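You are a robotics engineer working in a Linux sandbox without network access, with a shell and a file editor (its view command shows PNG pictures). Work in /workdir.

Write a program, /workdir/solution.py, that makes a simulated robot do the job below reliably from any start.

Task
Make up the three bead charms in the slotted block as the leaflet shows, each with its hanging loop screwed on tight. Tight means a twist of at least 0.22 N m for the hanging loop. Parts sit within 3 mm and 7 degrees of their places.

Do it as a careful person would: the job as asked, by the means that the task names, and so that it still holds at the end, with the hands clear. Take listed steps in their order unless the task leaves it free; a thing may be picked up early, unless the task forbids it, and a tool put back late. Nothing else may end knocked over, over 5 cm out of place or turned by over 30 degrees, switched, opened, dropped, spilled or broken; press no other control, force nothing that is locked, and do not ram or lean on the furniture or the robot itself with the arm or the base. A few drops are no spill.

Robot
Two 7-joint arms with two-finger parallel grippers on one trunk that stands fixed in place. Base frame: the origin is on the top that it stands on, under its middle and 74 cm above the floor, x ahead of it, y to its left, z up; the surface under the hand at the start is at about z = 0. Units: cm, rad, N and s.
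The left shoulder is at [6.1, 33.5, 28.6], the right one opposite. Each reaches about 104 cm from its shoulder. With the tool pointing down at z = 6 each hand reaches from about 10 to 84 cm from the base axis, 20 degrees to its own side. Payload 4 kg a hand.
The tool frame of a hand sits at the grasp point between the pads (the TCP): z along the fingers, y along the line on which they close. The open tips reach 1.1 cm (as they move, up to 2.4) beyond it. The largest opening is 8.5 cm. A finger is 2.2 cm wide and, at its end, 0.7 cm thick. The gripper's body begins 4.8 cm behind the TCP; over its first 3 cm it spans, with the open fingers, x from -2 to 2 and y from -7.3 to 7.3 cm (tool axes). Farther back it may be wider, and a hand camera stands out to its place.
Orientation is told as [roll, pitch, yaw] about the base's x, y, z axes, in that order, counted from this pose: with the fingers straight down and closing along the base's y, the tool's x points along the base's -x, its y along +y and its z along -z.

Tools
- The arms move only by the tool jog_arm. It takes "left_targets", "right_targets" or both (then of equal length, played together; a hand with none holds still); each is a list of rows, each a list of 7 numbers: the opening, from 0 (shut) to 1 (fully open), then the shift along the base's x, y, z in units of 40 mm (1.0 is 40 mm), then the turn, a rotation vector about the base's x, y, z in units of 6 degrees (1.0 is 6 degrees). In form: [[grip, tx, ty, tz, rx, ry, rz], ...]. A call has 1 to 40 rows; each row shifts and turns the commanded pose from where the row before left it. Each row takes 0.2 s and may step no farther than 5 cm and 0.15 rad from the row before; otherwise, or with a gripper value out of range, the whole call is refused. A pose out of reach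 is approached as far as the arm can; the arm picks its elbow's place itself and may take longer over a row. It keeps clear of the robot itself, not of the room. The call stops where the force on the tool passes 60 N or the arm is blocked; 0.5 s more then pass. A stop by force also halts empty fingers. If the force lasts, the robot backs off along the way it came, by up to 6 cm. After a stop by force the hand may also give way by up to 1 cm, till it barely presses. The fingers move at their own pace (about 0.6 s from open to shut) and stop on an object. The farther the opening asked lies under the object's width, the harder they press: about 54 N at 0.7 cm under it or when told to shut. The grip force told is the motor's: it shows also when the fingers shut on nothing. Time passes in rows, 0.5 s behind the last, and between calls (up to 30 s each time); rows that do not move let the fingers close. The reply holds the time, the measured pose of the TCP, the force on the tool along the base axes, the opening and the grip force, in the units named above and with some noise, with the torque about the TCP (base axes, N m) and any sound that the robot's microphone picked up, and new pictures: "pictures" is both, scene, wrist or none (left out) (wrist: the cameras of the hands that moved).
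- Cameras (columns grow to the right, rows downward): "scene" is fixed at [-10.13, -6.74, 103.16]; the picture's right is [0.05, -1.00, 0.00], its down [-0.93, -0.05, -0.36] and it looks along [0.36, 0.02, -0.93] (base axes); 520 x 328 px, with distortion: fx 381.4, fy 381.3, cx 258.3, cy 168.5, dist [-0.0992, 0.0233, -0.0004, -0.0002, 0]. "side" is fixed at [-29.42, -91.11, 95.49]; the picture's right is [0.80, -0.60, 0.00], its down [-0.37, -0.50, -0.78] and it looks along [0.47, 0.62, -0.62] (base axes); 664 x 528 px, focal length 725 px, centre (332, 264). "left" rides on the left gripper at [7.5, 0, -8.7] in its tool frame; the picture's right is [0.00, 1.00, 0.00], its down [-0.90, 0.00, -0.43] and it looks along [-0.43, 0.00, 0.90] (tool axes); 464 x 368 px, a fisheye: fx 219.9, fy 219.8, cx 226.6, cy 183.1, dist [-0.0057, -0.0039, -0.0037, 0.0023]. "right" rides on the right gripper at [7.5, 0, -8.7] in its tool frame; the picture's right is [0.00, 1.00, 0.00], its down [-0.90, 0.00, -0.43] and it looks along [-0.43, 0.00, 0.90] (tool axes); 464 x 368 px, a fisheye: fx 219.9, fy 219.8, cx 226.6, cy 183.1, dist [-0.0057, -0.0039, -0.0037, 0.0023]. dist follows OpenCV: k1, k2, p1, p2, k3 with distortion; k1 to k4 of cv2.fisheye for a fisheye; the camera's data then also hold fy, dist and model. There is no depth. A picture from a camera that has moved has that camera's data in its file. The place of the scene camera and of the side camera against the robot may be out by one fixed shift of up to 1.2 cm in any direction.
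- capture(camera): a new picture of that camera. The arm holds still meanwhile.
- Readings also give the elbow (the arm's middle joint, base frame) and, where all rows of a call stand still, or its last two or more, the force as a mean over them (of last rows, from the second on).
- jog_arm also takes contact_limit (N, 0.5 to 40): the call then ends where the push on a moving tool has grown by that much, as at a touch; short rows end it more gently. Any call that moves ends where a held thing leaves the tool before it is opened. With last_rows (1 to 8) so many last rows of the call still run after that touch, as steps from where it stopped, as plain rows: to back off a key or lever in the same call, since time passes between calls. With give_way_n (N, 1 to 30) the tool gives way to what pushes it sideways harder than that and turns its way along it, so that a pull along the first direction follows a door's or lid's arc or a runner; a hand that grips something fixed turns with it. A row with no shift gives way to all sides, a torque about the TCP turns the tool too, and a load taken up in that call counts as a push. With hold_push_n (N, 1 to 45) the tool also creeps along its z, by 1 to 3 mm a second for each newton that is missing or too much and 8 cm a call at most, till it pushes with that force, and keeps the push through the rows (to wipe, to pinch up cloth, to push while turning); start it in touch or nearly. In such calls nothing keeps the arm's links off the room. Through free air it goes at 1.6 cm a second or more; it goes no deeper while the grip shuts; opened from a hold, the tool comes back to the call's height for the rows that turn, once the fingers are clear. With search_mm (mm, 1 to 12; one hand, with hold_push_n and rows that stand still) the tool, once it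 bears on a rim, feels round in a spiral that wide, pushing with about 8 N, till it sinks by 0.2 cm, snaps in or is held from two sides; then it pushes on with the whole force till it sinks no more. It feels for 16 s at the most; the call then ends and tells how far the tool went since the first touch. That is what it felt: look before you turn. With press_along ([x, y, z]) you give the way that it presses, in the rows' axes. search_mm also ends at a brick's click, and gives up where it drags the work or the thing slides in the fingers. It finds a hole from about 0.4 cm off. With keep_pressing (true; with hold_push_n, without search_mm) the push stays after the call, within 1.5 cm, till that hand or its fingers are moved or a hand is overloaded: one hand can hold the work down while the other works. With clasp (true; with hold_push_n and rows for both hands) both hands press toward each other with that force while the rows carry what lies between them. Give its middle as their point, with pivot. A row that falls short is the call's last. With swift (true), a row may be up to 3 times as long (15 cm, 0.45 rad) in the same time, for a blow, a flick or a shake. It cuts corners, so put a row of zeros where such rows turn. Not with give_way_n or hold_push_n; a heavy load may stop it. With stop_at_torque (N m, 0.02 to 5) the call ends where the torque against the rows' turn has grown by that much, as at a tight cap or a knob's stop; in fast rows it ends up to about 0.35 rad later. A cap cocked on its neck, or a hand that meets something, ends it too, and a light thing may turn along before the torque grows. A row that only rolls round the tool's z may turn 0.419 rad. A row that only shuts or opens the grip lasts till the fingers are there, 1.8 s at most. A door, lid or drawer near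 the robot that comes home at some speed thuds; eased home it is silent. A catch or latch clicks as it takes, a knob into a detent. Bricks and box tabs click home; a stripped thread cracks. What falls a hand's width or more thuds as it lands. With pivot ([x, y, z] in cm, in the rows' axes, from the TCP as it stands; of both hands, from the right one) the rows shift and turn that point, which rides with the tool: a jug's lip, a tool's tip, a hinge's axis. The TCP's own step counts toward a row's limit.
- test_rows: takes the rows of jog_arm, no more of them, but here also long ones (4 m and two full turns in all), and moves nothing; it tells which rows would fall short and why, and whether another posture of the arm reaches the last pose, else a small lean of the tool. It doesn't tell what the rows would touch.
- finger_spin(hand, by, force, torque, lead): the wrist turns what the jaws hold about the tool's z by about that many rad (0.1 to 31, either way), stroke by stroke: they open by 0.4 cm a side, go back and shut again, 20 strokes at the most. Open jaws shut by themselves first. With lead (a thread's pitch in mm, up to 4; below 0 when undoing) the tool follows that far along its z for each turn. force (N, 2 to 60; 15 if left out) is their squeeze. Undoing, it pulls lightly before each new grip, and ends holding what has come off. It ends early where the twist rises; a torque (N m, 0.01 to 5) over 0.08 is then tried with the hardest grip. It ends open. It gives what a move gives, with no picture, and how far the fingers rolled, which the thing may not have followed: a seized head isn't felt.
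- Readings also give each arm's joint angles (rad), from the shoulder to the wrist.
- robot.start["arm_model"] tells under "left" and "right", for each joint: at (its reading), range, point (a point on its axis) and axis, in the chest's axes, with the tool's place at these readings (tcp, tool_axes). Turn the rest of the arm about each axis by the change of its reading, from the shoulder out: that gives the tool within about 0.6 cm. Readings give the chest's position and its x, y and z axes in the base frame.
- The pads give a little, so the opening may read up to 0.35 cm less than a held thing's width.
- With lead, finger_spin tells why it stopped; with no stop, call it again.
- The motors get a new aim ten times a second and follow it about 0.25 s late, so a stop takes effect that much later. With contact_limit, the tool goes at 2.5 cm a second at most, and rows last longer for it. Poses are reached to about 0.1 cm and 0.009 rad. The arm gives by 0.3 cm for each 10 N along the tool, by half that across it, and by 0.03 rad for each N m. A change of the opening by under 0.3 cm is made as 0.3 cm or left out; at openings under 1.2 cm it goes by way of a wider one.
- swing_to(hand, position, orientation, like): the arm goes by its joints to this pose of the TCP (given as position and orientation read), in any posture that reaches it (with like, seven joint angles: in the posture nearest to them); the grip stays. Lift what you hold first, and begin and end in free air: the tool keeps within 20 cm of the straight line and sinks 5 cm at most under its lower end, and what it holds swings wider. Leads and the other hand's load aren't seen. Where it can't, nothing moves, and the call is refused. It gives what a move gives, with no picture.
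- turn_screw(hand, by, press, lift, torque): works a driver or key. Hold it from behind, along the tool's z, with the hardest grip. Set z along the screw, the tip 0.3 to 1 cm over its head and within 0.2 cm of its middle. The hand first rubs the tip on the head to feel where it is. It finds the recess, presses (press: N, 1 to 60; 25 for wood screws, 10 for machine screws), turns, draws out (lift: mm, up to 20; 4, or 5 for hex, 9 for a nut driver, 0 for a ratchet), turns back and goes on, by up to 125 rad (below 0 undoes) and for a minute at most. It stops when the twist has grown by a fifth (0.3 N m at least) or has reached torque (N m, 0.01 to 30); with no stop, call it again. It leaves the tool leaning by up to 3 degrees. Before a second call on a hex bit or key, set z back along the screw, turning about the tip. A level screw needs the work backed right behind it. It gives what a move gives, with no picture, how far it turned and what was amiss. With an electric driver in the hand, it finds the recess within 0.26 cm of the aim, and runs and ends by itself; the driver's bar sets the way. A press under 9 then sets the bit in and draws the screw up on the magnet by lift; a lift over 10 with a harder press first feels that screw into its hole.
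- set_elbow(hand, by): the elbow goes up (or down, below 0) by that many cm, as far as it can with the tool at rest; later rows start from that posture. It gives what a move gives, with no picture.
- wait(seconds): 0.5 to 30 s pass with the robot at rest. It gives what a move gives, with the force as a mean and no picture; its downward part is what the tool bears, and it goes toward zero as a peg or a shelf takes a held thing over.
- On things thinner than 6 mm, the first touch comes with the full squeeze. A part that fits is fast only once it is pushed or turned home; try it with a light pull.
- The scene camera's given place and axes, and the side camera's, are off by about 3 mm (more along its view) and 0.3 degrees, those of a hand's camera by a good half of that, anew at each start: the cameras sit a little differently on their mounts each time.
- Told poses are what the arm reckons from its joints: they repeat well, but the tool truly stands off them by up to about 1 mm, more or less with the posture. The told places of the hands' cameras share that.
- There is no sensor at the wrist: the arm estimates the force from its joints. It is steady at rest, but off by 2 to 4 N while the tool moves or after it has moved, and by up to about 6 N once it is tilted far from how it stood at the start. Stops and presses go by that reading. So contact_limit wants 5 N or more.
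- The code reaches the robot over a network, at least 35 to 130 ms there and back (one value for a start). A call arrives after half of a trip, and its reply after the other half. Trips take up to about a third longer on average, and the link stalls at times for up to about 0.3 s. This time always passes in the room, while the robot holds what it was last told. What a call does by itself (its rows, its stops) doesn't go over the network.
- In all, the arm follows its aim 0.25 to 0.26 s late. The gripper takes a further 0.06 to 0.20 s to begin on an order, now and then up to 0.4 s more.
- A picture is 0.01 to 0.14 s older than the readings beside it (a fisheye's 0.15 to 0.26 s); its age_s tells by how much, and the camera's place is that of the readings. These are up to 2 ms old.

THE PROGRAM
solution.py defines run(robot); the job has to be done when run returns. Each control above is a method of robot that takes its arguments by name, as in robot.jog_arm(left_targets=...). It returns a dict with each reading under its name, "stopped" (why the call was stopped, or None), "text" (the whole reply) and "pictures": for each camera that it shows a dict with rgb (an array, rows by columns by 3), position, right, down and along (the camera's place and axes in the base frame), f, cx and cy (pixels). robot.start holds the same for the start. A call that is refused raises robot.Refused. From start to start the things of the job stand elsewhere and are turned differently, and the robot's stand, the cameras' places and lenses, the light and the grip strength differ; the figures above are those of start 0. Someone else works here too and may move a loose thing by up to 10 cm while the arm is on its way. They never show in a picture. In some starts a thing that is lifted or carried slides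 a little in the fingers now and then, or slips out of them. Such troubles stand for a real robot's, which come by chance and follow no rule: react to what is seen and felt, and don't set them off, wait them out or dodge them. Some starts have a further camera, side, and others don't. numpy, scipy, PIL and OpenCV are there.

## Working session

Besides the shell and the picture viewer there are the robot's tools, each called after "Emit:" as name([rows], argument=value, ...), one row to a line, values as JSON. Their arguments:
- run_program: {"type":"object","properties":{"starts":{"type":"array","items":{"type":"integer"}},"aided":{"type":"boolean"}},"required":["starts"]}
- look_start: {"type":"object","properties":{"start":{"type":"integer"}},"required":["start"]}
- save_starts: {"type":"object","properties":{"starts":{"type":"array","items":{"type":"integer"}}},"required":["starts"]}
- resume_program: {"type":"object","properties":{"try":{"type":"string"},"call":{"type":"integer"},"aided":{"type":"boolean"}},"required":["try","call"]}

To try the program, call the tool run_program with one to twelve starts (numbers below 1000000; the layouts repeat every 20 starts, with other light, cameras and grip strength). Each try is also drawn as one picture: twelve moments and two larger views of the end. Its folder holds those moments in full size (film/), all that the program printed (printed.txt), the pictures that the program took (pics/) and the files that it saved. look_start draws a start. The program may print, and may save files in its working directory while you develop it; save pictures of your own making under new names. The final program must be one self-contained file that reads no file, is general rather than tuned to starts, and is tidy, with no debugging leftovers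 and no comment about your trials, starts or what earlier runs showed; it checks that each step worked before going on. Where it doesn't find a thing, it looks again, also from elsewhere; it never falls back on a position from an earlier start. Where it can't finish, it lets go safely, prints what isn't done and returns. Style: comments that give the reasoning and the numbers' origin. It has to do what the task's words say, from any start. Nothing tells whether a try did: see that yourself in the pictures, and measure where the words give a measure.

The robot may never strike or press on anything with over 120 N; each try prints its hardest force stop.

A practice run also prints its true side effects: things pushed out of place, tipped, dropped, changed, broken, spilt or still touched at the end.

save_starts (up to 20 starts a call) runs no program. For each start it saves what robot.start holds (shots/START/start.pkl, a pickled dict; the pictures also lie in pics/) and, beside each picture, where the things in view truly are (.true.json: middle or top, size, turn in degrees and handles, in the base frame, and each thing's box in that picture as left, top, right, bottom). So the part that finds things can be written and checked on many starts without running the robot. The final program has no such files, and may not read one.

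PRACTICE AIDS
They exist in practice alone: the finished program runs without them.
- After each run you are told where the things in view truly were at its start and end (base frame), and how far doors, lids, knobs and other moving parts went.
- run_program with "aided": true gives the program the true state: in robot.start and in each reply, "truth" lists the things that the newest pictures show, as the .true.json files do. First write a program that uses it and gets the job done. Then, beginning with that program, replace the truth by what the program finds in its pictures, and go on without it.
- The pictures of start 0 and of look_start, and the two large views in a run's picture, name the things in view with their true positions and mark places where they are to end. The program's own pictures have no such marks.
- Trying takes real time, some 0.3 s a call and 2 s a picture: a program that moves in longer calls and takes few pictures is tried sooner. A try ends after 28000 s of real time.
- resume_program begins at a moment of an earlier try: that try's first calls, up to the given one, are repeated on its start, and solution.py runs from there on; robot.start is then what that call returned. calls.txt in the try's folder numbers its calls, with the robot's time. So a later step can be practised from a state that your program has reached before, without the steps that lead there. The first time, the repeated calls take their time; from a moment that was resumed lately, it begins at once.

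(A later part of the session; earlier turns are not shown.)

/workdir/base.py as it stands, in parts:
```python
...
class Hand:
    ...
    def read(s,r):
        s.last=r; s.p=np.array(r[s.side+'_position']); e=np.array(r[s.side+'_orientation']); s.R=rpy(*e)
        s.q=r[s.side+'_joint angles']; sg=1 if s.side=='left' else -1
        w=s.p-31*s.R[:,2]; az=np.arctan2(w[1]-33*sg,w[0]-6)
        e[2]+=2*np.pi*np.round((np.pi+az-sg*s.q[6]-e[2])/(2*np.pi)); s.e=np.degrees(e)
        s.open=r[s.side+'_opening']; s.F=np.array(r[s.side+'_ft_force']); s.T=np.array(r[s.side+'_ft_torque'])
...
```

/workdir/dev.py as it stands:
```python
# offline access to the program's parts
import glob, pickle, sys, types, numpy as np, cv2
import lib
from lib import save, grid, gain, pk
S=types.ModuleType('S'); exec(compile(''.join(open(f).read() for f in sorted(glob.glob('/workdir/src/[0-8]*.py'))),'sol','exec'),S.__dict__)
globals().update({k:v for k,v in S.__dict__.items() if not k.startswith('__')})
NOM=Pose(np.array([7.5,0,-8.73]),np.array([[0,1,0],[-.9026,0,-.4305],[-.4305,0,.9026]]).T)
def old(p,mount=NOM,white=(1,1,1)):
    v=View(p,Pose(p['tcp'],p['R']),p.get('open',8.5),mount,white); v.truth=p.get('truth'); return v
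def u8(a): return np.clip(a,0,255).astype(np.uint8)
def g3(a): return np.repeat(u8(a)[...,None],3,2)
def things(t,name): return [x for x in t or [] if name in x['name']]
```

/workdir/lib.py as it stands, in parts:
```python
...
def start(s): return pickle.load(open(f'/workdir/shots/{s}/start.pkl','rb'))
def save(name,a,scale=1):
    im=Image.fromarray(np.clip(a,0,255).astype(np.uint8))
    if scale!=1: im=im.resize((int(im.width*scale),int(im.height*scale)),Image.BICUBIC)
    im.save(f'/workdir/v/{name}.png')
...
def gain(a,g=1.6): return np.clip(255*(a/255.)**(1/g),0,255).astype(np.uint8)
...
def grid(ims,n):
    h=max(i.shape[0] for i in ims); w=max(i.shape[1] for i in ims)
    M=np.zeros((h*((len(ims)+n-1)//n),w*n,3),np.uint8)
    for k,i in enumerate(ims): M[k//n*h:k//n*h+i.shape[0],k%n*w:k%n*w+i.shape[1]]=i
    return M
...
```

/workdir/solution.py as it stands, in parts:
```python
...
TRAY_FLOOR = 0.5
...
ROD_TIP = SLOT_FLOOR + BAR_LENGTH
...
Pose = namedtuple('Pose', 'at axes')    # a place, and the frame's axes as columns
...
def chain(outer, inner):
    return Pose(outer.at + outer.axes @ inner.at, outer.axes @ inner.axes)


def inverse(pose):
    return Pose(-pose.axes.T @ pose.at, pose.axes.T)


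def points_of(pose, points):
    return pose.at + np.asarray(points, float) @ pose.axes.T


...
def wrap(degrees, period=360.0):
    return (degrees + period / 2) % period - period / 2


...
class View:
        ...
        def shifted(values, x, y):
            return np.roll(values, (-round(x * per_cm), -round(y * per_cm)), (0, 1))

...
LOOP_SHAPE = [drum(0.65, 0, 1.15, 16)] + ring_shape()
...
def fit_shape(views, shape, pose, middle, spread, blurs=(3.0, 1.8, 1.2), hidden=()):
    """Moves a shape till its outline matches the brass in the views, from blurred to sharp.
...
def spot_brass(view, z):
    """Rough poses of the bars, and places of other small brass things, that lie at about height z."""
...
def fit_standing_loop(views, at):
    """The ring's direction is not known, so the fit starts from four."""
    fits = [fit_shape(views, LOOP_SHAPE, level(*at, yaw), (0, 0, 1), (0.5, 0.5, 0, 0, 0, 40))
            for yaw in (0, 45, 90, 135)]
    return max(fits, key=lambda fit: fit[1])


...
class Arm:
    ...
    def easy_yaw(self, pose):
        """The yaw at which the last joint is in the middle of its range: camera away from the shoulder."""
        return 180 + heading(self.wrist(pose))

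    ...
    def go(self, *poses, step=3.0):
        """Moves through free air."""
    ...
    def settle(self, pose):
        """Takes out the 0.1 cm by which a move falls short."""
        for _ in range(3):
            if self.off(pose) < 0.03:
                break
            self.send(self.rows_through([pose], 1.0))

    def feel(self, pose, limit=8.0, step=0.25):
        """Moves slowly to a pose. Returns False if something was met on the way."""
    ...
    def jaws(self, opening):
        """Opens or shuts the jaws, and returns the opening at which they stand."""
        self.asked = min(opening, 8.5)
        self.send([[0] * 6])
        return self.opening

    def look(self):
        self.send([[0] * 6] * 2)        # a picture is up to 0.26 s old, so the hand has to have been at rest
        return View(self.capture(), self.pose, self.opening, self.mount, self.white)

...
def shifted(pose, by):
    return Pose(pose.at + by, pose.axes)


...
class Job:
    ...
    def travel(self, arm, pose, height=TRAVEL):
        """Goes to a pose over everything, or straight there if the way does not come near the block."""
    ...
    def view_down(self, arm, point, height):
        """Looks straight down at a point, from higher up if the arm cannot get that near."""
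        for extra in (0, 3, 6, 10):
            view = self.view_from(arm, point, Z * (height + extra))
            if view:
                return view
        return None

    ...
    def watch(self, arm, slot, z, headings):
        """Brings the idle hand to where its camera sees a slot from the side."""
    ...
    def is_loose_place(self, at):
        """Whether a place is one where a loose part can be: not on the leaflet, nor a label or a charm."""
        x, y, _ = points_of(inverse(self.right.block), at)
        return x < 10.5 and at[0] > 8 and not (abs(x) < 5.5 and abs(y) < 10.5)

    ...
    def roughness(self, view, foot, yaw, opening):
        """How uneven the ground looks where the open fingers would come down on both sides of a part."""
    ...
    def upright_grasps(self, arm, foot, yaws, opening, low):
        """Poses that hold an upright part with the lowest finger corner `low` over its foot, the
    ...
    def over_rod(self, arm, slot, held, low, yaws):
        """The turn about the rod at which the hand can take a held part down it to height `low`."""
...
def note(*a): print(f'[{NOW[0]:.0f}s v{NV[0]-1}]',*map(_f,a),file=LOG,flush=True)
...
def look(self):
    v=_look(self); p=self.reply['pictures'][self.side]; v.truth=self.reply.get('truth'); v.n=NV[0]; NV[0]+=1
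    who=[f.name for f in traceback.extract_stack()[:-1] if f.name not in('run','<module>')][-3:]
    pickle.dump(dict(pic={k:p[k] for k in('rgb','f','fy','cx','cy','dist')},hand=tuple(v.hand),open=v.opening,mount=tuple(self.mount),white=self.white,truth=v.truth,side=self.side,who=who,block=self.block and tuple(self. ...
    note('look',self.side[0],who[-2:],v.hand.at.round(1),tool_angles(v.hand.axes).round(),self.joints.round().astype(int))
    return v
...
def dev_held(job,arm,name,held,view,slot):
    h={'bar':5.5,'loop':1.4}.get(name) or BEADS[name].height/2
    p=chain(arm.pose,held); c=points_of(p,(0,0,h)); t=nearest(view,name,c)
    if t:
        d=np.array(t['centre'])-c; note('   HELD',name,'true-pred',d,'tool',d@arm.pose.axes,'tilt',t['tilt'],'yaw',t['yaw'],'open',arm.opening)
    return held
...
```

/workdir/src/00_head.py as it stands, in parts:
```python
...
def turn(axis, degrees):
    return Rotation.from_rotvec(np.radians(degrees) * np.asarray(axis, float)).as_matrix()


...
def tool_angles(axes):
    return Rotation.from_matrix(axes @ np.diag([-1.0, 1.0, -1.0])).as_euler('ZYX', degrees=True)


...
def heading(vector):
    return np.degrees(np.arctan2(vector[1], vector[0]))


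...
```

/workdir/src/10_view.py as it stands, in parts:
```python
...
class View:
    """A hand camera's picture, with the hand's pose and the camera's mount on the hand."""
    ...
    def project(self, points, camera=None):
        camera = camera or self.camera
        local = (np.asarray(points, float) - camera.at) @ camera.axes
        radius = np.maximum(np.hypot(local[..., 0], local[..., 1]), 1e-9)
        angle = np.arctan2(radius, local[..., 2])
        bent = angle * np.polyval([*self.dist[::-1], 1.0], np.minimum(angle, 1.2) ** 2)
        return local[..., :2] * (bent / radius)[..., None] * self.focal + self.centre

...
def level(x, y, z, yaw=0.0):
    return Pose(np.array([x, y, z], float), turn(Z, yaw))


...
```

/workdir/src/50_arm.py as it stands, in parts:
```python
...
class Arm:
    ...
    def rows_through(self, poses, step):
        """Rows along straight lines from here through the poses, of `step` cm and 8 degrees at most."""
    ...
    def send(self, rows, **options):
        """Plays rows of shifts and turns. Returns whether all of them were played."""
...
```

```bash
cd /workdir && tail -3 runs/017_start4/calls.txt; for r in 008 009 010 011 012; do echo == $r; head -c 1500 runs/${r}_start0/printed.txt; done; sed -n 1,80p e6.py | cut -c1-200; nproc; free -g
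```

```text
570 774.9 s jog_arm
571 779.5 s swing_to
572 780.2 s jog_arm
== 008
r finger_spin 424.6 [27.62  7.62 14.24] [-0.2, -0.3, 45.0] F [ 0. -1. -1.] T [0.26 0.12 0.1 ] o 2.26 0.0 fingers rolled: 6.283 | strokes: 3
time_s: 424.6
left_position: [41.88, 39.99, 26.96]
left_orientation: [-0.003, 0.002, 2.094]
left_ft_force: [2.3, 0.3, -0.5]
left_mean force: [2.33, 0.26, -0.5]
left_ft_torque: [0.08, 0.35, 0.11]
left_opening: 1.99
left_grip_force: 0.0
left_joint angles: [0.087, 0.176, 0.337, 1.798, -0.063, 1.175, 1.314]
left_elbow: [13.59, 32.91, 70.0]
right_position: [27.62, 7.62, 14.24]
right_orientation: [-0.003, -0.005, 0.785]
right_ft_force: [0.0, -1.0, -1.0]
right_mean force: [0.27, -0.78, -1.19]
right_ft_torque: [0.26, 0.12, 0.1]
right_opening: 2.26
right_grip_force: 0.0
right_joint angles: [1.51, 0.59, 0.649, 1.731, -0.419, 0.958, -3.053]
right_elbow: [8.1, -9.41, 63.3]
chest position: [0.0, 0.01, 28.57]
chest axes: [[1.0, 0.0, 0.0], [0.0, 1.0, 0.0], [0.0, 0.0, 1.0]]
fingers rolled: 6.283
strokes: 3
[([27.5, 7.4, 12.9], -44.0, 1, [11.5, 14.3])] [1.51, 0.59, 0.649, 1.731, -0.419, 0.958, -3.053]
r finger_spin 456.0 [27.59  7.58 14.21] [-0.1, -0.1, 45.0] F [-0.5 -1.1 -2.5] T [0.2  0.05 0.03] o 2.26 0.0 fingers rolled: 6.283 | strokes: 3
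[([27.5, 7.5, 12.8], -43.0, 2, [11.4, 14.2])] [1.494, 0.586, 0.627, 1.73, -0.407, 0.956, -3.065]
r finger_spin 487.6 [27.61  7.6  14.09] [-0.1, -0.4, 44.9] F [-0.2  0.4 -1.3] T [-0.21  0.06  0.21] o 2.26 0.0 fingers rolled: 6.283 | strokes: 3
[([27.4, 7.4, 12.8], -42.0, 2, [11.4, 14.2])] [1.501, 0.588, 0.637, 1.737, -== 009
r finger_spin 612.6 [27.64  7.47 14.01] [-0.6, -0.1, 124.7] F [-0.4  0.5 -1.8] T [-0.07 -0.04 -0.07] o 2.26 0.0 fingers rolled: 7.819 | strokes: 6
{'stopped': None, 'time_s': 612.6, 'fingers rolled': 7.819, 'strokes': 6, 'pictures': {}}
[([27.8, 7.4, 12.6], -48.0, 0, [11.2, 13.9])] [([27.7, 7.5, 6.3], -93.0, 0, [0.8, 11.8]), ([27.7, 1.0, 6.3], -90.0, 0, [0.8, 11.8]), ([27.7, -5.5, 6.3], -90.0, 0, [0.8, 11.8])] [1.243, 0.532, 0.241, 1.735, -0.154, 0.883, -1.902]
r finger_spin 674.4 [27.89  8.04 14.01] [0.4, -0.8, 42.3] F [ 0.7  0.3 -1.7] T [-0.09  0.13  0.15] o 2.18 0.1 fingers rolled: 7.679 | strokes: 7
{'stopped': None, 'time_s': 674.4, 'fingers rolled': 7.679, 'strokes': 7, 'pictures': {}}
[([27.7, 7.5, 12.6], -48.0, 0, [11.2, 13.9])] [([27.7, 7.5, 6.3], -93.0, 0, [0.8, 11.8]), ([27.7, 1.0, 6.3], -90.0, 0, [0.8, 11.8]), ([27.7, -5.5, 6.3], -90.0, 0, [0.8, 11.8])] [1.534, 0.609, 0.7, 1.73, -0.471, 0.96, -3.054]
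r finger_spin 722.7 [27.76  7.86 13.91] [0.0, 0.2, 133.7] F [ 0.4  0.1 -3. ] T [-0.1   0.11  0.2 ] o 2.26 0.0 fingers rolled: 3.264 | strokes: 5 | stopped: the twist at the wrist rose to the torque asked for
{'stopped': 'the twist at the wrist rose to the torque asked for', 'time_s': 722.7, 'fingers rolled': 3.264, 'strokes': 5, 'pictures': {}}
[([27.8, 7.5, 12.6], -48.0, 0, [11.2, 13.9])] [([27.8, 7.5, 6.3], -93.0, 0, [0.8, 11.8]), ([27.7, 1.0, 6.3], -90.0, 0, [0.8, 11.8]), ([27.7, -5.5, 6.3], -90.0, 0, [0.8, 11.8])] [1.244, 0.55, 0.244, 1.709, -0.159, 0.906, -1.744]== 010
r rel 520.1 [27.58  7.61 15.25] [-0.1, -0.4, 44.6] F [ 1.4 -0.9 -2.5] T [ 0.29  0.18 -0.11] o 2.26 0.0 
r  err[ 0.01  0.05 -0.09] 529.3 [27.66  7.6  15.21] [0.1, 0.0, 318.9] F [ 0.8 -0.6 -1.8] T [ 0.25 -0.06  0.26] o 2.26 0.0 
r jaws 530.5 [27.66  7.59 15.31] [0.1, 0.0, 318.9] F [ 0.7 -0.9 -1.2] T [ 0.1  -0.1   0.01] o 0.39 50.3 
[([27.6, 7.7, 12.7], -41.0, 2, [11.3, 14.1])]
299.0 Tz 0.3 F [ 0.6  0.6 -2.8] q7 0.749 o 0.39 [27.66  7.6  15.31] 
279.1 Tz 0.18 F [ 0.8 -1.1 -1.9] q7 0.461 o 0.39 [27.66  7.57 15.31] 
258.7 Tz 0.06 F [ 1.3  1.  -0.7] q7 0.159 o 0.39 [27.68  7.58 15.3 ] 
255.5 Tz 0.11 F [ 1.9 -1.8 -1.7] q7 0.106 o 0.39 [27.67  7.59 15.3 ] stopped in row 2 (right hand): the torque grew by the amount
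[([27.7, 7.7, 12.7], -105.0, 1, [11.3, 14.1])]
r jaws 535.6 [27.68  7.59 15.29] [-0.1, 0.2, 255.4] F [ 1.7 -1.8 -1.8] T [0.38 0.22 0.13] o 2.26 0.0 
r  err[0.   0.05 0.  ] 539.3 [27.65  7.6  15.27] [0.1, 0.0, 318.6] F [ 0.8 -1.3 -1.7] T [0.18 0.19 0.2 ] o 2.26 0.1 
r jaws 540.5 [27.67  7.6  15.28] [-0.2, 0.3, 318.6] F [ 0.6 -0.3 -1.7] T [0.13 0.11 0.11] o 0.39 50.2 
287.9 Tz 0.1 F [ 0.4 -1.2 -1.9] q7 0.586 o 0.39 [27.68  7.53 15.29] stopped in row 4 (right hand): the torque grew by the amount
284.2 Tz 0.15 F [ 1.7 -0.5 -1.6] q7 0.532 o 0.39 [27.7   7.54 15.29] 
280.1 Tz -0.02 F [ 1.3 -0.6 -1.3] q7 0.471 o 0.39 [27.7   7.55 15.29] 
276.0 Tz 0.15 F [ 2.2 -0.1 -1.7] q7 0.41 o 0.39 [27.73  7.54 15.29] 
[([27.7, 7.5, 12.7], -84.0, 1, [11.3, 14.1])] ([27.7, 7.5, 6.3], -93.0, 0, == 011
167.8 Tz 0.24 o 0.39 -12.0 [11.3, 14.1] ([27.7, 7.6, 6.4], -93.0) []
344.0 Tz 0.26 o 0.39 -16.0 [11.3, 14.0] ([27.7, 7.5, 6.3], -93.0) []
340.3 Tz 0.11 o 0.39 -20.0 [11.3, 14.0] ([27.7, 7.5, 6.3], -93.0) []
336.2 Tz 0.04 o 0.39 -24.0 [11.3, 14.0] ([27.7, 7.5, 6.3], -93.0) []
331.9 Tz 0.27 o 0.39 -28.0 [11.3, 14.0] ([27.7, 7.5, 6.3], -93.0) []
328.3 Tz 0.09 o 0.39 -32.0 [11.3, 14.0] ([27.7, 7.5, 6.3], -93.0) []
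324.1 Tz -0.05 o 0.39 -36.0 [11.3, 14.0] ([27.7, 7.5, 6.3], -93.0) []
320.0 Tz 0.22 o 0.39 -40.0 [11.3, 14.0] ([27.7, 7.5, 6.3], -93.0) []
315.9 Tz 0.18 o 0.39 -44.0 [11.2, 14.0] ([27.7, 7.5, 6.3], -93.0) []
312.2 Tz 0.09 o 0.39 -48.0 [11.2, 14.0] ([27.7, 7.5, 6.3], -93.0) []
308.1 Tz 0.31 o 0.39 -52.0 [11.2, 14.0] ([27.7, 7.5, 6.3], -93.0) []
304.3 Tz 0.16 o 0.39 -56.0 [11.2, 14.0] ([27.7, 7.5, 6.3], -93.0) []
300.1 Tz 0.12 o 0.39 -60.0 [11.2, 14.0] ([27.7, 7.4, 6.3], -93.0) []
295.9 Tz -0.04 o 0.39 -64.0 [11.2, 14.0] ([27.7, 7.4, 6.3], -93.0) []
291.9 Tz 0.04 o 0.39 -68.0 [11.2, 14.0] ([27.7, 7.5, 6.3], -93.0) []
287.9 Tz 0.16 o 0.39 -72.0 [11.2, 14.0] ([27.7, 7.4, 6.3], -93.0) []
283.9 Tz 0.22 o 0.39 -76.0 [11.2, 14.0] ([27.7, 7.5, 6.3], -93.0) []
280.1 Tz 0.0 o 0.39 -80.0 [11.2, 14.0] ([27.7, 7.5, 6.3], -93.0) []
275.9 Tz 0.13 o 0.39 -84.0 [11.2, 14.0] ([27.7, 7.5, 6.3], -93.0) []
271.9 Tz 0.32 o 0.39 -88.0 [11.2, 14.0] ([27.7, 7.5, 6.3], -93.0) []
267.8 Tz 0.18 o 0.39 -92.0 [11.2, 14.0] ([27.7, 7.5, 6.3], -93.0) []
264.3 Tz 0.11 o 0.39 -96.0 [11.2, 14.0] ([27.7, 7.== 012
187.9 Tz 0.21 o 0.39 8.0 [11.2, 13.9] ([27.7, 7.5, 6.3], -93.0) []
363.9 Tz -0.03 o 0.39 4.0 [11.2, 13.9] ([27.7, 7.5, 6.3], -93.0) []
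360.0 Tz 0.24 o 0.39 0.0 [11.2, 13.9] ([27.7, 7.5, 6.3], -93.0) []
356.1 Tz 0.25 o 0.39 -4.0 [11.2, 13.9] ([27.7, 7.5, 6.3], -93.0) []
352.0 Tz 0.21 o 0.39 -8.0 [11.2, 13.9] ([27.7, 7.5, 6.3], -93.0) []
347.9 Tz 0.13 o 0.39 -12.0 [11.2, 13.9] ([27.7, 7.5, 6.3], -93.0) []
344.0 Tz 0.36 o 0.39 -16.0 [11.2, 13.9] ([27.7, 7.5, 6.3], -93.0) []
339.9 Tz 0.15 o 0.39 -20.0 [11.2, 13.9] ([27.7, 7.5, 6.3], -93.0) []
335.8 Tz 0.26 o 0.39 -24.0 [11.2, 13.9] ([27.7, 7.5, 6.3], -93.0) []
332.2 Tz 0.5 o 0.39 -28.0 [11.2, 13.9] ([27.7, 7.5, 6.3], -93.0) []
328.2 Tz 0.28 o 0.39 -31.0 [11.2, 13.9] ([27.7, 7.5, 6.3], -93.0) []
324.1 Tz 0.24 o 0.39 -35.0 [11.2, 13.9] ([27.7, 7.5, 6.3], -93.0) []
320.1 Tz 0.35 o 0.39 -39.0 [11.2, 13.9] ([27.7, 7.5, 6.3], -93.0) []
316.4 Tz 0.39 o 0.39 -43.0 [11.2, 13.9] ([27.7, 7.5, 6.3], -93.0) []
312.3 Tz 0.21 o 0.39 -47.0 [11.2, 13.9] ([27.7, 7.5, 6.3], -94.0) []
308.4 Tz 0.57 o 0.43 -50.0 [11.2, 13.9] ([27.7, 7.5, 6.3], -94.0) []
304.9 Tz 0.56 o 0.47 -51.0 [11.2, 13.9] ([27.7, 7.5, 6.3], -95.0) []
301.3 Tz 0.86 o 0.55 -51.0 [11.2, 13.9] ([27.7, 7.5, 6.3], -95.0) []
296.9 Tz 0.95 o 0.62 -51.0 [11.2, 13.9] ([27.7, 7.5, 6.3], -95.0) []
293.1 Tz 0.89 o 0.7 -51.0 [11.2, 13.9] ([27.7, 7.5, 6.3], -95.0) []
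289.1 Tz 0.9 o 0.82 -51.0 [11.2, 13.9] ([27.7, 7.5, 6.3], -95.0) []
285.3 Tz 0.89 o 0.9 -51.0 [11.2, 13.9] ([27.7, 7.5, 6.3], -95def run(robot):
    L,R=Hand(robot,'left'),Hand(robot,'right')
    for k in range(3):
        r=R.call('finger_spin',hand='right',by=15,force=15,torque=0.26,lead=0.7)
        print({k:v for k,v in r.items() if not k.startswith(('left','right_','chest','text','truth'))})
        p=R.pic(f'sp{k}'); print(truth(p,'loop'),truth(p,'bar'),R.q)
2
               total        used        free      shared  buff/cache   available
Mem:               3           0           3           0           0           3
Swap:              0           0           0
```

View /workdir/runs/017_start4/film.png

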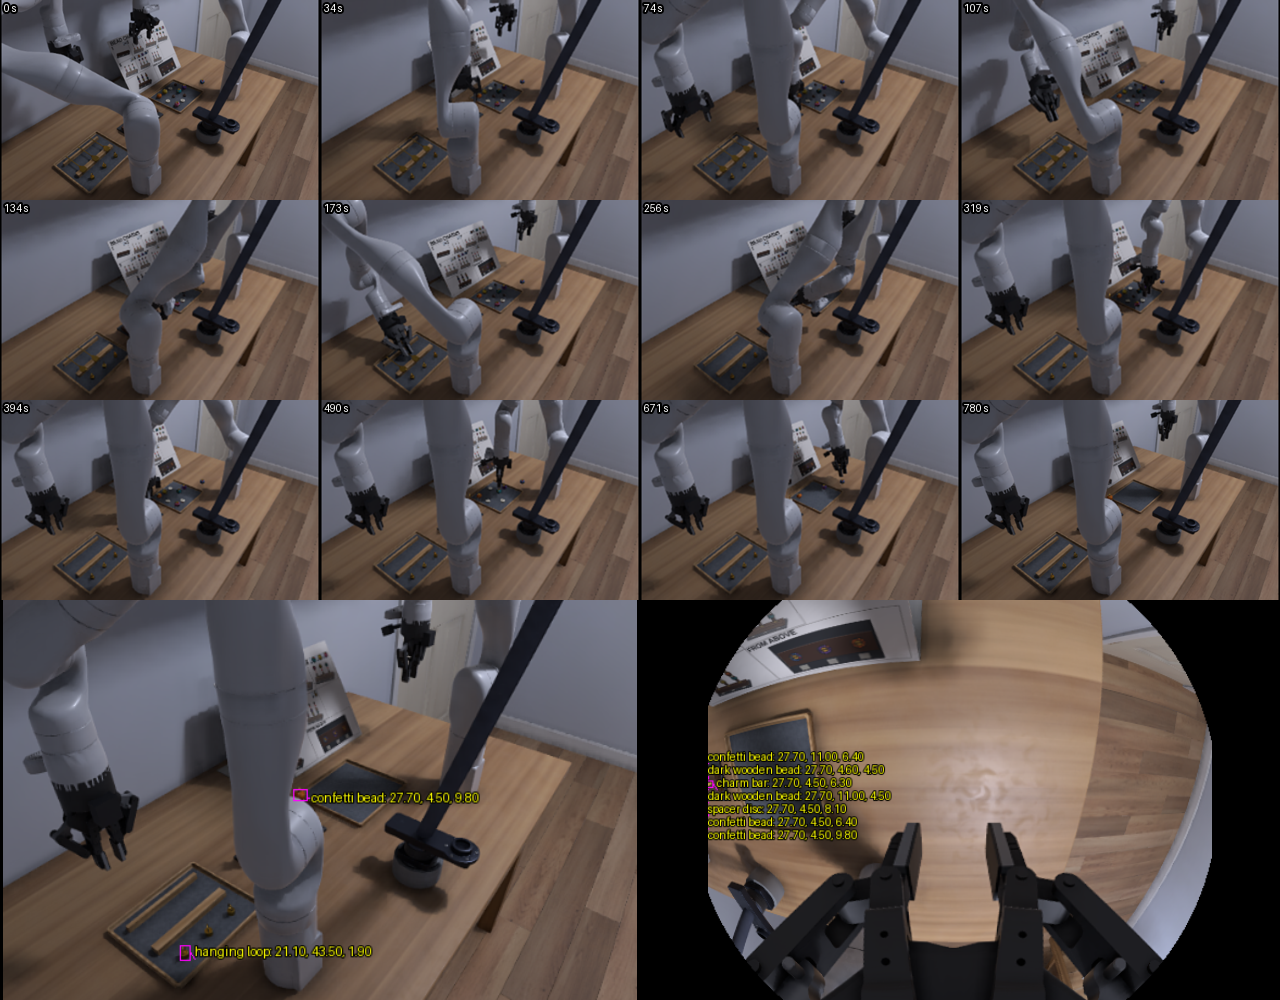

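```bash
cd /workdir && cat > mkres.py <<'EOF'
# usage: mkres.py RUN_DIR  (reads experiment body from stdin) -> solution.py with the calibrated state of that run
import sys,glob,pickle,numpy as np,os
d=sorted(glob.glob(f'/workdir/runs/{sys.argv[1]}*'))[0]
st={}
for f in sorted(glob.glob(d+'/v*.pkl')):
    p=pickle.load(open(f,'rb'))
    if p['block']: st[p['side']]=dict(mount=[np.array(a).tolist() for a in p['mount']],white=np.array(p['white']).tolist(),block=[np.array(a).tolist() for a in p['block']])
src=''.join(open(f).read() for f in sorted(glob.glob('/workdir/src/[0-9]*.py')))
src+=f'''
STATE={st!r}
def restore(robot):
    robot.start['pictures']={{s:dict(position=[0,0,0],right=[1,0,0],down=[0,1,0],along=[0,0,1]) for s in('left','right')}}
    job=Job(robot)
    for arm in (job.left,job.right):
        s=STATE[arm.side]; arm.mount=Pose(*map(np.array,s['mount'])); arm.block=Pose(*map(np.array,s['block'])); arm.white=np.array(s['white'])
    return job
'''+sys.stdin.read()+'''
def _run(robot):
    try: experiment(restore(robot))
    except Trouble as t: print('Trouble',t)
'''
open('/workdir/solution.py','w').write(src); compile(src,'s','exec')
EOF
cat > x1.py <<'EOF'
def tr(view,name):
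    return [(np.round(t['centre'],2).tolist(),t['yaw'],t['tilt'],t['foot_top_z']) for t in view.truth or [] if name in t['name']]
def experiment(job):
    job.stacks=[11.1]*3; arm=job.left
    view=job.view_down(arm,points_of(arm.block,(-6,26,0)),22)
    places=[p for p in spot_brass(view,1.3)[1] if job.is_loose_place(p)]
    note(places,tr(view,'loop'))
    place=min(places,key=lambda p:p[1])
    above=job.view_down(arm,place,15)
    loop,q=fit_standing_loop([above],(*place[:2],TRAY_FLOOR)); note('loop',loop,q)
    opening=2.3
    options=[(abs(pitch)+0.08*abs(wrap(yaw-arm.easy_yaw(pose)))+300*max(0,job.roughness(above,loop.at,yaw,opening)-0.15),pose) for yaw,pitch,pose in job.upright_grasps(arm,loop.at,range(0,360,15),opening,0.3) if abs(wrap(yaw-arm.easy_yaw(pose)))<140]
    pose=min(options,key=lambda o:o[0])[1]
    arm.asked=opening
    job.travel(arm,shifted(pose,4*Z)); near=arm.look()
    l2,q=fit_shape([above,near],LOOP_SHAPE,loop,(0,0,1),(.5,.5,.3,0,0,20)); note('loop',l2,q,tr(near,'loop'))
    pose=shifted(pose,(l2.at-loop.at)*(1,1,0)); loop=Pose(np.r_[l2.at[:2],TRAY_FLOOR],l2.axes)
    arm.go(shifted(pose,2.7*Z)); arm.settle(shifted(pose,2.7*Z))
    note(arm.feel(pose,step=0.4)); arm.settle(pose); note('jaws',arm.jaws(0))
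    held=chain(inverse(arm.pose),loop); held=Pose(held.at*(1,0,1),held.axes)
    v=arm.look(); dev_held(job,arm,'loop',held,v,0)
    arm.go(shifted(pose,3.5*Z),step=1.5)
    v=arm.look(); dev_held(job,arm,'loop',held,v,0)
    seat=job.seat(arm,0)
    axes=job.over_rod(arm,0,held,11.2,(180,170,190,160,200))
    hand=lambda at,z: chain(Pose(np.r_[at[:2],z],axes),inverse(held))
    job.travel(arm,hand(seat.at,ROD_TIP+4),19)
    for dz,dx in ((4,0),(2,0),(1,0),(1,-3),(1,-6)):
        arm.go(hand(seat.at+(dx,0,0),ROD_TIP+dz)); v=arm.look(); dev_held(job,arm,'loop',held,v,0); note(tr(v,'bar'))
    arm.go(hand(seat.at,ROD_TIP+1))
    job.watch(job.right,0,11.8,(-70,-60,-110,-50))
    v=job.right.look()
EOF
python3 mkres.py 017 < x1.py
```

```text
(no output)
```

Emit:
resume_program(try="017_start4", call=572, aided=true)

```text
start 4: the program ran to its end; ended at 832 s after 50 calls; force stops 0; side effects: charm loop is still touched; picture: runs/018_start4/film.png
truly, at the start (base frame, cm): charm bar middle [29.7, 44.0, 2.2], turned -87.0 degrees; dark wooden bead middle [26.7, -12.6, 1.2], turned 160.0 degrees; confetti bead middle [21.2, -7.8, 1.8], turned -180.0 degrees; spacer disc middle [32.2, -17.4, 1.0], turned -160.0 degrees; confetti bead middle [22.3, -33.8, 1.3], turned 161.0 degrees; charm bar middle [30.1, 38.2, 2.2], turned -87.0 degrees; dark wooden bead middle [22.8, -16.7, 1.2], turned 169.0 degrees; confetti bead middle [32.2, -12.6, 1.8], turned -130.0 degrees; spacer disc middle [26.7, -7.8, 1.0], turned -110.0 degrees; confetti bead middle [26.7, -22.2, 1.8], turned -90.0 degrees; charm bar middle [30.4, 32.4, 2.2], turned -87.0 degrees; dark wooden bead middle [32.2, -22.2, 1.2], turned -100.0 degrees; confetti bead middle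 [26.7, -17.4, 1.8], turned -80.0 degrees; spacer disc middle [21.2, -12.6, 1.0], turned -60.0 degrees; confetti bead middle [32.2, -7.8, 1.8], turned -40.0 degrees; hanging loop middle [21.1, 43.5, 1.9], turned -62.0 degrees
truly, at the end (base frame, cm): charm bar middle [27.7, 4.5, 6.3], turned -91.0 degrees; dark wooden bead middle [27.7, 11.0, 4.5], turned 162.0 degrees; confetti bead middle [27.7, 17.5, 6.4], turned 102.0 degrees; spacer disc middle [27.7, 4.5, 8.1], turned -146.0 degrees; confetti bead middle [27.7, 17.5, 9.8], turned -153.0 degrees; charm bar middle [27.7, 11.1, 6.3], turned -90.0 degrees; dark wooden bead middle [27.7, 4.6, 4.5], turned 169.0 degrees; confetti bead middle [27.7, 11.0, 6.4], turned -125.0 degrees; spacer disc middle [27.8, 17.6, 8.1], turned -109.0 degrees; confetti bead middle [27.6, 11.0, 9.8], turned -77.0 degrees; charm bar middle [27.7, 17.5, 6.3], turned -88.0 degrees; dark wooden bead middle [27.7, 17.5, 4.5], turned -71.0 degrees; confetti bead middle [27.7, 4.5, 6.4], turned -65.0 degrees; spacer disc middle [27.7, 11.0, 8.1], turned -77.0 degrees; confetti bead middle [27.7, 4.5, 9.8], turned -56.0 degrees; hanging loop middle [21.1, 43.5, 1.9], turned -62.0 degrees
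Traceback (most recent call last):
  File "solution.py", line 1072, in run
    try: _run(robot)
         ~~~~^^^^^^^
  File "solution.py", line 1117, in _run
    try: experiment(restore(robot))
         ~~~~~~~~~~^^^^^^^^^^^^^^^^
  File "solution.py", line 1113, in experiment
    job.watch(job.right,0,11.8,(-70,-60,-110,-50))
    ~~~~~~~~~^^^^^^^^^^^^^^^^^^^^^^^^^^^^^^^^^^^^^
  File "solution.py", line 818, in watch
    if self.view_from(arm, point, offset):
       ~~~~~~~~~~~~~~^^^^^^^^^^^^^^^^^^^^
  File "solution.py", line 701, in view_from
    self.travel(arm, pose)
    ~~~~~~~~~~~^^^^^^^^^^^
  File "solution.py", line 679, in travel
    arm.swing(at_height(pose, height))
    ~~~~~~~~~^^^^^^^^^^^^^^^^^^^^^^^^^
  File "solution.py", line 614, in swing
    self.take(self.robot.swing_to(hand=self.side, position=pose.at.tolist(), like=np.radians(like).tolist(),
              ~~~~~~~~~~~~~~~~~~~^^^^^^^^^^^^^^^^^^^^^^^^^^^^^^^^^^^^^^^^^^^^^^^^^^^^^^^^^^^^^^^^^^^^^^^^^^^
Refused: it found no way there; nothing moved
sim 832.2 real 676 views 10
```

```bash
cd /workdir; cat runs/018_start4/log.txt | cut -c1-260; cat >> dev.py <<'EOF'
def load(run,n):
    d=sorted(glob.glob(f'/workdir/runs/{run:03d}_*'))[0] if isinstance(run,int) else '/workdir/runs/'+run
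    p=pickle.load(open(f'{d}/v{n:03d}.pkl','rb'))
    v=View(p['pic'],Pose(*p['hand']),p['open'],Pose(*p['mount']),p['white']); v.truth=p['truth']; v.who=p['who']; v.side=p['side']; v.block=p['block'] and Pose(*p['block']); v.extra=p.get('extra')
    return v
def crop(v,at,r=40,s=4,g=1.5):
    u=np.round(v.project(np.array(at,float))).astype(int); a=np.pad(u8(v.rgb),((r,r),(r,r),(0,0)))
    u=np.clip(u,0,[463,367])
    return cv2.resize(gain(a[u[1]:u[1]+2*r,u[0]:u[0]+2*r],g),None,fx=s,fy=s,interpolation=cv2.INTER_CUBIC)
EOF
python3 -c "
from dev import *
ims=[]
for n in range(2,10):
    v=load(18,n); ims.append(crop(v,points_of(v.hand,(0,0,3.5)) if n<8 else (27.7,17.5,11.8),50,3))
save('a',grid(ims,4))
"
```

```text
[781s v-1] swing l [23.65 44.35 21.97] [75.  0.  0.] [-33.  -7.   0. 131.   0.  56. 138.]
[787s v-1]    -> 0.04 [-30.  -7.   2. 131.   0.  56. 138.]
[789s v0] look l ['view_down', 'view_from'] [23.6 44.3 13.1] [75.  0.  0.] [-30   5   3 142  -1  33 139]
[789s v0] [array([21.68, 31.8 ,  1.3 ]), array([21.06, 43.55,  1.3 ]), array([21.43, 37.67,  1.3 ])] [([21.1, 43.5, 1.9], -62.0, 0, [0.5, 3.3])]
[790s v0] swing l [25.85 36.02 13.08] [45. 10.  0.] [-16.  10.   0. 137.   0.  42. 150.]
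[792s v0]    -> 0.04 [-23.  11.  -8. 137.  -5.  42. 154.]
[794s v1] look l ['view_down', 'view_from'] [25.8 36.   6.2] [45. 10. -0.] [-24  24  -9 142  -5  23 155]
[794s v1] loop <[21.76 31.89  0.5 ] z[0.0, 0.0, 1.0] h80.4> 0.95
[795s v1] swing l [22.25 31.89  7.4 ] [180. -18.   0.] [  2.  24.   0. 140.   0.  34.  -2.]
[804s v1]    -> 0.05 [  1.  24.  -1. 140.  -1.  34.  -1.]
[806s v2] look l ['_run', 'experiment'] [22.2 31.9  7.4] [180. -18.   0.] [  2  24   0 140  -1  34  -1]
[806s v2] loop <[21.75 31.86  0.55] z[0.0, 0.0, 1.0] h8.0> 0.95 [([21.1, 43.5, 1.9], -62.0, 0, [0.5, 3.3])]
[811s v2] True
[814s v2] jaws 1.35
[815s v3] look l ['_run', 'experiment'] [22.3 31.9  3.5] [-180.  -18.    0.] [  1  32  -1 141  -1  24  -1]
[815s v3]    HELD loop true-pred [-0.64 11.64 -0.  ] tool [ -0.55 -11.65   0.13] tilt 0 yaw -62.00 open 1.35
[817s v4] look l ['_run', 'experiment'] [22.2 31.9  6.8] [180. -18.   0.] [  2  25  -1 140  -1  33  -1]
[817s v4]    HELD loop true-pred [-0.61 11.64 -3.38] tool [  0.43 -11.64   3.4 ] tilt 0 yaw -62.00 open 1.35
[819s v4] swing l [28.22 17.5  19.  ] [-180.  -18.    0.] [ 26.  16.   0. 115.   0.  65. -26.]
[821s v4]    -> 0.03 [ 23.  16.  -3. 115.  -8.  65. -22.]
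[823s v5] look l ['_run', 'experiment'] [28.2 17.5 18.8] [180. -18.  -0.] [ 23  17  -3 115  -8  65 -22]
[823s v5]    HELD loop true-pred [ -6.59  26.   -15.28] tool [ -1.55 -25.94  16.67] tilt 0 yaw -62.00 open 1.35
[823s v5] [([27.7, 4.5, 6.3], -91.0, 0, [0.8, 11.8]), ([27.7, 11.1, 6.3], -90.0, 0, [0.8, 11.8]), ([27.7, 17.5, 6.3], -88.0, 0, [0.8, 11.8])]
[825s v6] look l ['_run', 'experiment'] [28.1 17.5 16.9] [-180.  -18.    0.] [ 23  18  -3 117  -8  61 -21]
[825s v6]    HELD loop true-pred [ -6.51  25.99 -13.4 ] tool [ -2.02 -26.1   14.56] tilt 0 yaw -62.00 open 1.35
[825s v6] [([27.7, 4.5, 6.3], -91.0, 0, [0.8, 11.8]), ([27.7, 11.1, 6.3], -90.0, 0, [0.8, 11.8]), ([27.7, 17.5, 6.3], -88.0, 0, [0.8, 11.8])]
[827s v7] look l ['_run', 'experiment'] [28.2 17.4 15.8] [-180.  -18.    0.] [ 23  19  -3 118  -8  59 -21]
[827s v7]    HELD loop true-pred [ -6.61  26.09 -12.3 ] tool [ -2.45 -26.19  13.54] tilt 0 yaw -62.00 open 1.35
[827s v7] [([27.7, 4.5, 6.3], -91.0, 0, [0.8, 11.8]), ([27.7, 11.1, 6.3], -90.0, 0, [0.8, 11.8]), ([27.7, 17.5, 6.3], -88.0, 0, [0.8, 11.8])]
[828s v8] look l ['_run', 'experiment'] [25.2 17.6 15.7] [180. -18.  -0.] [ 25  17  -4 122  -9  58 -23]
[828s v8]    HELD loop true-pred [ -3.57  25.95 -12.26] tool [  0.39 -25.91  12.84] tilt 0 yaw -62.00 open 1.35
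[828s v8] [([27.7, 4.5, 6.3], -91.0, 0, [0.8, 11.8]), ([27.7, 11.1, 6.3], -90.0, 0, [0.8, 11.8]), ([27.7, 17.5, 6.3], -88.0, 0, [0.8, 11.8])]
[830s v9] look l ['_run', 'experiment'] [22.3 17.5 15.8] [-180.  -18.    0.] [ 26  14  -5 127 -10  55 -25]
[830s v9]    HELD loop true-pred [ -0.65  26.03 -12.35] tool [  3.22 -26.11  11.75] tilt 0 yaw -62.00 open 1.35
[830s v9] [([27.7, 4.5, 6.3], -91.0, 0, [0.8, 11.8]), ([27.7, 11.1, 6.3], -90.0, 0, [0.8, 11.8]), ([27.7, 17.5, 6.3], -88.0, 0, [0.8, 11.8])]
[832s v9] swing r [27.89 11.5  19.47] [120. -30.   0.] [  46.   26.    0.  103.    0.   41. -106.]
```

View /workdir/v/a.png

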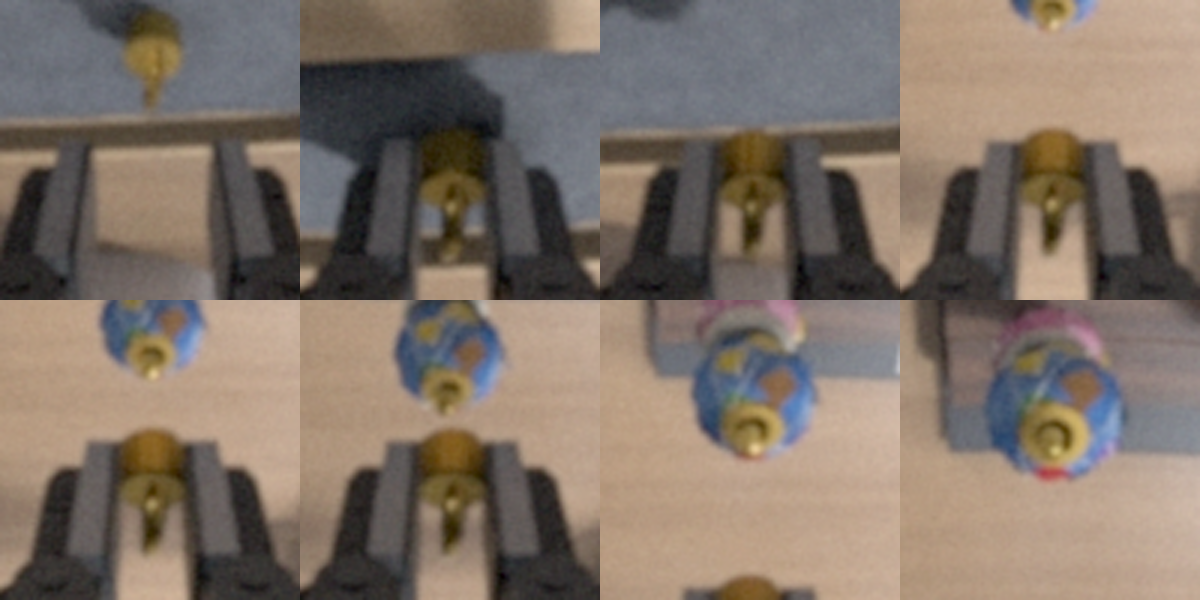

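```bash
cd /workdir && cat > x2.py <<'EOF'
def tr(view,name):
    return [(np.round(t['centre'],2).tolist(),t['yaw'],t['tilt'],t['foot_top_z']) for t in view.truth or [] if name in t['name']]
def getloop(job,place):
    arm=job.left
    above=job.view_down(arm,np.array(place),15)
    loop,q=fit_standing_loop([above],(*place[:2],TRAY_FLOOR)); note('loop',loop,q)
    opening=2.3
    options=[(abs(pitch)+0.08*abs(wrap(yaw-arm.easy_yaw(pose)))+300*max(0,job.roughness(above,loop.at,yaw,opening)-0.15),pose) for yaw,pitch,pose in job.upright_grasps(arm,loop.at,range(0,360,15),opening,0.3) if abs(wrap(yaw-arm.easy_yaw(pose)))<140]
    pose=min(options,key=lambda o:o[0])[1]
    arm.asked=opening
    job.travel(arm,shifted(pose,4*Z)); near=arm.look()
    l2,q=max((fit_shape([above,near],LOOP_SHAPE,level(*loop.at,y),(0,0,1),(.5,.5,.3,0,0,40)) for y in (0,45,90,135)),key=lambda f:f[1]); note('loop',l2,q,tr(near,'loop'))
    pose=shifted(pose,(l2.at-loop.at)*(1,1,0)); loop=Pose(np.r_[l2.at[:2],TRAY_FLOOR],l2.axes)
    arm.go(shifted(pose,2.7*Z)); arm.settle(shifted(pose,2.7*Z))
    note(arm.feel(pose,step=0.4)); arm.settle(pose); note('jaws',arm.jaws(0))
    held=chain(inverse(arm.pose),loop); held=Pose(held.at*(1,0,1),held.axes)
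    v=arm.look(); dev_held(job,arm,'loop',held,v,0)
    arm.go(shifted(pose,3.5*Z),step=1.5)
    return held
def experiment(job):
    job.stacks=[11.1]*3; arm=job.left
    held=getloop(job,(21.06,43.55,1.3))
    seat=job.seat(arm,1)
    axes=turn(Z,180-tool_angles(arm.pose.axes)[0])@chain(arm.pose,held).axes
    axes=turn(Z,heading(axes[:,0]))
    hand=lambda at,z: chain(Pose(np.r_[at[:2],z],axes),inverse(held))
    job.travel(arm,hand(seat.at,ROD_TIP+1.2),19)
    v=arm.look(); dev_held(job,arm,'loop',held,v,0); note(seat.at,tr(v,'bar'))
    for off in ((0,.45),(0,-.45),(0,.35),(0,-.35),(.35,0),(-.35,0),(0,.25),(0,-.25),(.25,0),(-.25,0),(0,.17),(0,-.17),(0,0)):
        aim=seat.at[:2]+off
        arm.go(hand(aim,ROD_TIP+0.4)); arm.settle(hand(aim,ROD_TIP+0.4))
        arm.send(arm.rows_through([hand(aim,ROD_TIP-0.8)],0.06),contact_limit=6)
        z1=chain(arm.pose,held).at; f1=arm.force
        v=arm.look(); note(off,z1-seat.at*(1,1,0),f1,chain(arm.pose,held).at[2],arm.force,tr(v,'loop'),[b for b in tr(v,'bar') if abs(b[0][1]-11)<2])
        arm.go(hand(aim,ROD_TIP+0.6),step=0.4)
        v=arm.look(); b=[b for b in tr(v,'bar') if abs(b[0][1]-11)<2]; note('   up',tr(v,'loop'),b)
        if b and b[0][3][0]>0.95: note('engaged'); break
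EOF
python3 mkres.py 017 < x2.py
```

```text
(no output)
```

Emit:
resume_program(try="017_start4", call=572, aided=true)

```text
start 4: the program ran to its end; ended at 882 s after 94 calls; force stops 0; side effects: charm loop is still touched; picture: runs/019_start4/film.png
truly, at the start (base frame, cm): charm bar middle [29.7, 44.0, 2.2], turned -87.0 degrees; dark wooden bead middle [26.7, -12.6, 1.2], turned 160.0 degrees; confetti bead middle [21.2, -7.8, 1.8], turned -180.0 degrees; spacer disc middle [32.2, -17.4, 1.0], turned -160.0 degrees; confetti bead middle [22.3, -33.8, 1.3], turned 161.0 degrees; charm bar middle [30.1, 38.2, 2.2], turned -87.0 degrees; dark wooden bead middle [22.8, -16.7, 1.2], turned 169.0 degrees; confetti bead middle [32.2, -12.6, 1.8], turned -130.0 degrees; spacer disc middle [26.7, -7.8, 1.0], turned -110.0 degrees; confetti bead middle [26.7, -22.2, 1.8], turned -90.0 degrees; charm bar middle [30.4, 32.4, 2.2], turned -87.0 degrees; dark wooden bead middle [32.2, -22.2, 1.2], turned -100.0 degrees; confetti bead middle [26.7, -17.4, 1.8], turned -80.0 degrees; spacer disc middle [21.2, -12.6, 1.0], turned -60.0 degrees; confetti bead middle [32.2, -7.8, 1.8], turned -40.0 degrees; hanging loop middle [21.1, 43.5, 1.9], turned -62.0 degrees
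truly, at the end (base frame, cm): charm bar middle [27.7, 4.5, 6.3], turned -91.0 degrees; dark wooden bead middle [27.6, 11.0, 5.3], turned 158.0 degrees; confetti bead middle [27.7, 17.5, 6.4], turned 102.0 degrees; spacer disc middle [27.7, 4.5, 8.1], turned -146.0 degrees; confetti bead middle [27.7, 17.5, 9.8], turned -153.0 degrees; charm bar middle [27.6, 11.1, 7.1], turned -91.0 degrees; dark wooden bead middle [27.7, 4.6, 4.5], turned 169.0 degrees; confetti bead middle [27.6, 11.1, 7.2], turned -128.0 degrees; spacer disc middle [27.8, 17.6, 8.1], turned -109.0 degrees; confetti bead middle [27.6, 11.3, 10.6], turned -74.0 degrees; charm bar middle [27.7, 17.5, 6.3], turned -88.0 degrees; dark wooden bead middle [27.7, 17.5, 4.5], turned -71.0 degrees; confetti bead middle [27.7, 4.5, 6.4], turned -65.0 degrees; spacer disc middle [27.6, 11.1, 8.9], turned -90.0 degrees; confetti bead middle [27.7, 4.5, 9.8], turned -56.0 degrees; hanging loop middle [27.6, 11.2, 13.8], turned -96.0 degrees
sim 881.8 real 196 views 18
```

```bash
cd /workdir; grep -v -e ' look ' -e swing -e '   ->' -e CONTACT runs/019_start4/log.txt | cut -c1-260
```

```text
[790s v0] loop <[21.08 43.57  0.5 ] z[0.0, 0.0, 1.0] h48.6> 0.97
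[802s v1] loop <[21.08 43.55  0.64] z[0.0, 0.0, 1.0] h-254.3> 0.96 [([21.1, 43.5, 1.9], -62.0, 0, [0.5, 3.3]), ([21.5, 37.7, 1.9], -37.0, 0, [0.5, 3.3])]
[807s v1] True
[810s v1] jaws 1.57
[811s v2]    HELD loop true-pred [ 0.03 -0.05 -0.  ] tool [-0.    0.06  0.  ] tilt 1 yaw -62.00 open 1.57
[820s v3]    HELD loop true-pred [-0.02 -0.04 -0.07] tool [-0.    0.04  0.07] tilt 1 yaw -92.00 open 1.57
[820s v3] [27.67 10.99  0.79] [([27.7, 4.5, 6.3], -91.0, 0, [0.8, 11.8]), ([27.7, 11.1, 6.3], -90.0, 0, [0.8, 11.8]), ([27.7, 17.5, 6.3], -88.0, 0, [0.8, 11.8])]
[827s v4] (0, 0.45) [ 0.09  0.49 11.75] [ 1.  -0.1  0.4] 11.75 [0.8 0.  0. ] [([27.7, 11.4, 13.2], -92.0, 1, [11.8, 14.5])] [([27.7, 11.1, 6.3], -90.0, 0, [0.8, 11.8])]
[829s v5]    up [([27.6, 11.4, 13.7], -92.0, 1, [12.3, 15.1])] [([27.7, 11.1, 6.3], -90.0, 0, [0.8, 11.8])]
[836s v6] (0, -0.45) [ 0.14 -0.48 11.78] [1.3 0.6 1. ] 11.78 [1.9 0.1 0.6] [([27.7, 10.6, 13.2], -92.0, 2, [11.8, 14.6])] [([27.7, 11.1, 6.3], -90.0, 0, [0.8, 11.8])]
[838s v7]    up [([27.7, 10.4, 13.8], -92.0, 1, [12.4, 15.2])] [([27.7, 11.1, 6.3], -90.0, 0, [0.8, 11.8])]
[846s v8] (0, 0.35) [ 0.14  0.28 11.77] [1.9 0.8 0.7] 11.75 [1.8 0.  0.3] [([27.7, 11.3, 13.2], -92.0, 1, [11.8, 14.5])] [([27.7, 11.1, 6.3], -90.0, 0, [0.8, 11.8])]
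[848s v9]    up [([27.6, 11.3, 13.8], -93.0, 2, [12.4, 15.2])] [([27.7, 11.1, 6.3], -90.0, 0, [0.8, 11.8])]
[855s v10] (0, -0.35) [ 0.09 -0.36 11.77] [ 1.3 -0.5  1.2] 11.77 [ 1.3 -0.5  1.1] [([27.7, 10.6, 13.2], -92.0, 2, [11.8, 14.6])] [([27.7, 11.1, 6.3], -90.0, 0, [0.8, 11.8])]
[857s v11]    up [([27.6, 10.6, 13.8], -92.0, 1, [12.4, 15.2])] [([27.7, 11.1, 6.3], -90.0, 0, [0.8, 11.8])]
[861s v12] (0.35, 0) [ 0.41 -0.03 11.77] [0.6 0.2 1.9] 11.77 [0.7 0.3 1.6] [([28.1, 10.9, 13.2], -93.0, 2, [11.8, 14.6])] [([27.7, 11.0, 6.3], -90.0, 0, [0.8, 11.8])]
[863s v13]    up [([28.0, 11.0, 13.8], -92.0, 1, [12.4, 15.2])] [([27.7, 11.1, 6.3], -90.0, 0, [0.8, 11.8])]
[870s v14] (-0.35, 0) [-0.21  0.02 11.77] [ 1.4 -1.3  1.8] 11.78 [ 1.2 -1.4  1.4] [([27.4, 11.0, 13.2], -96.0, 2, [11.8, 14.6])] [([27.7, 11.1, 6.3], -90.0, 0, [0.8, 11.8])]
[872s v15]    up [([27.3, 10.9, 13.7], -96.0, 2, [12.3, 15.1])] [([27.7, 11.1, 6.3], -90.0, 0, [0.8, 11.8])]
[880s v16] (0, 0.25) [ 0.07  0.26 11.6 ] [1.5 0.3 1. ] 11.60 [1.5 0.2 1. ] [([27.7, 11.2, 13.0], -96.0, 2, [11.6, 14.4])] [([27.7, 11.1, 6.3], -90.0, 2, [0.8, 11.8])]
[882s v17]    up [([27.6, 11.2, 13.8], -96.0, 2, [12.4, 15.2])] [([27.6, 11.1, 7.1], -91.0, 2, [1.6, 12.6])]
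[882s v17] engaged
```

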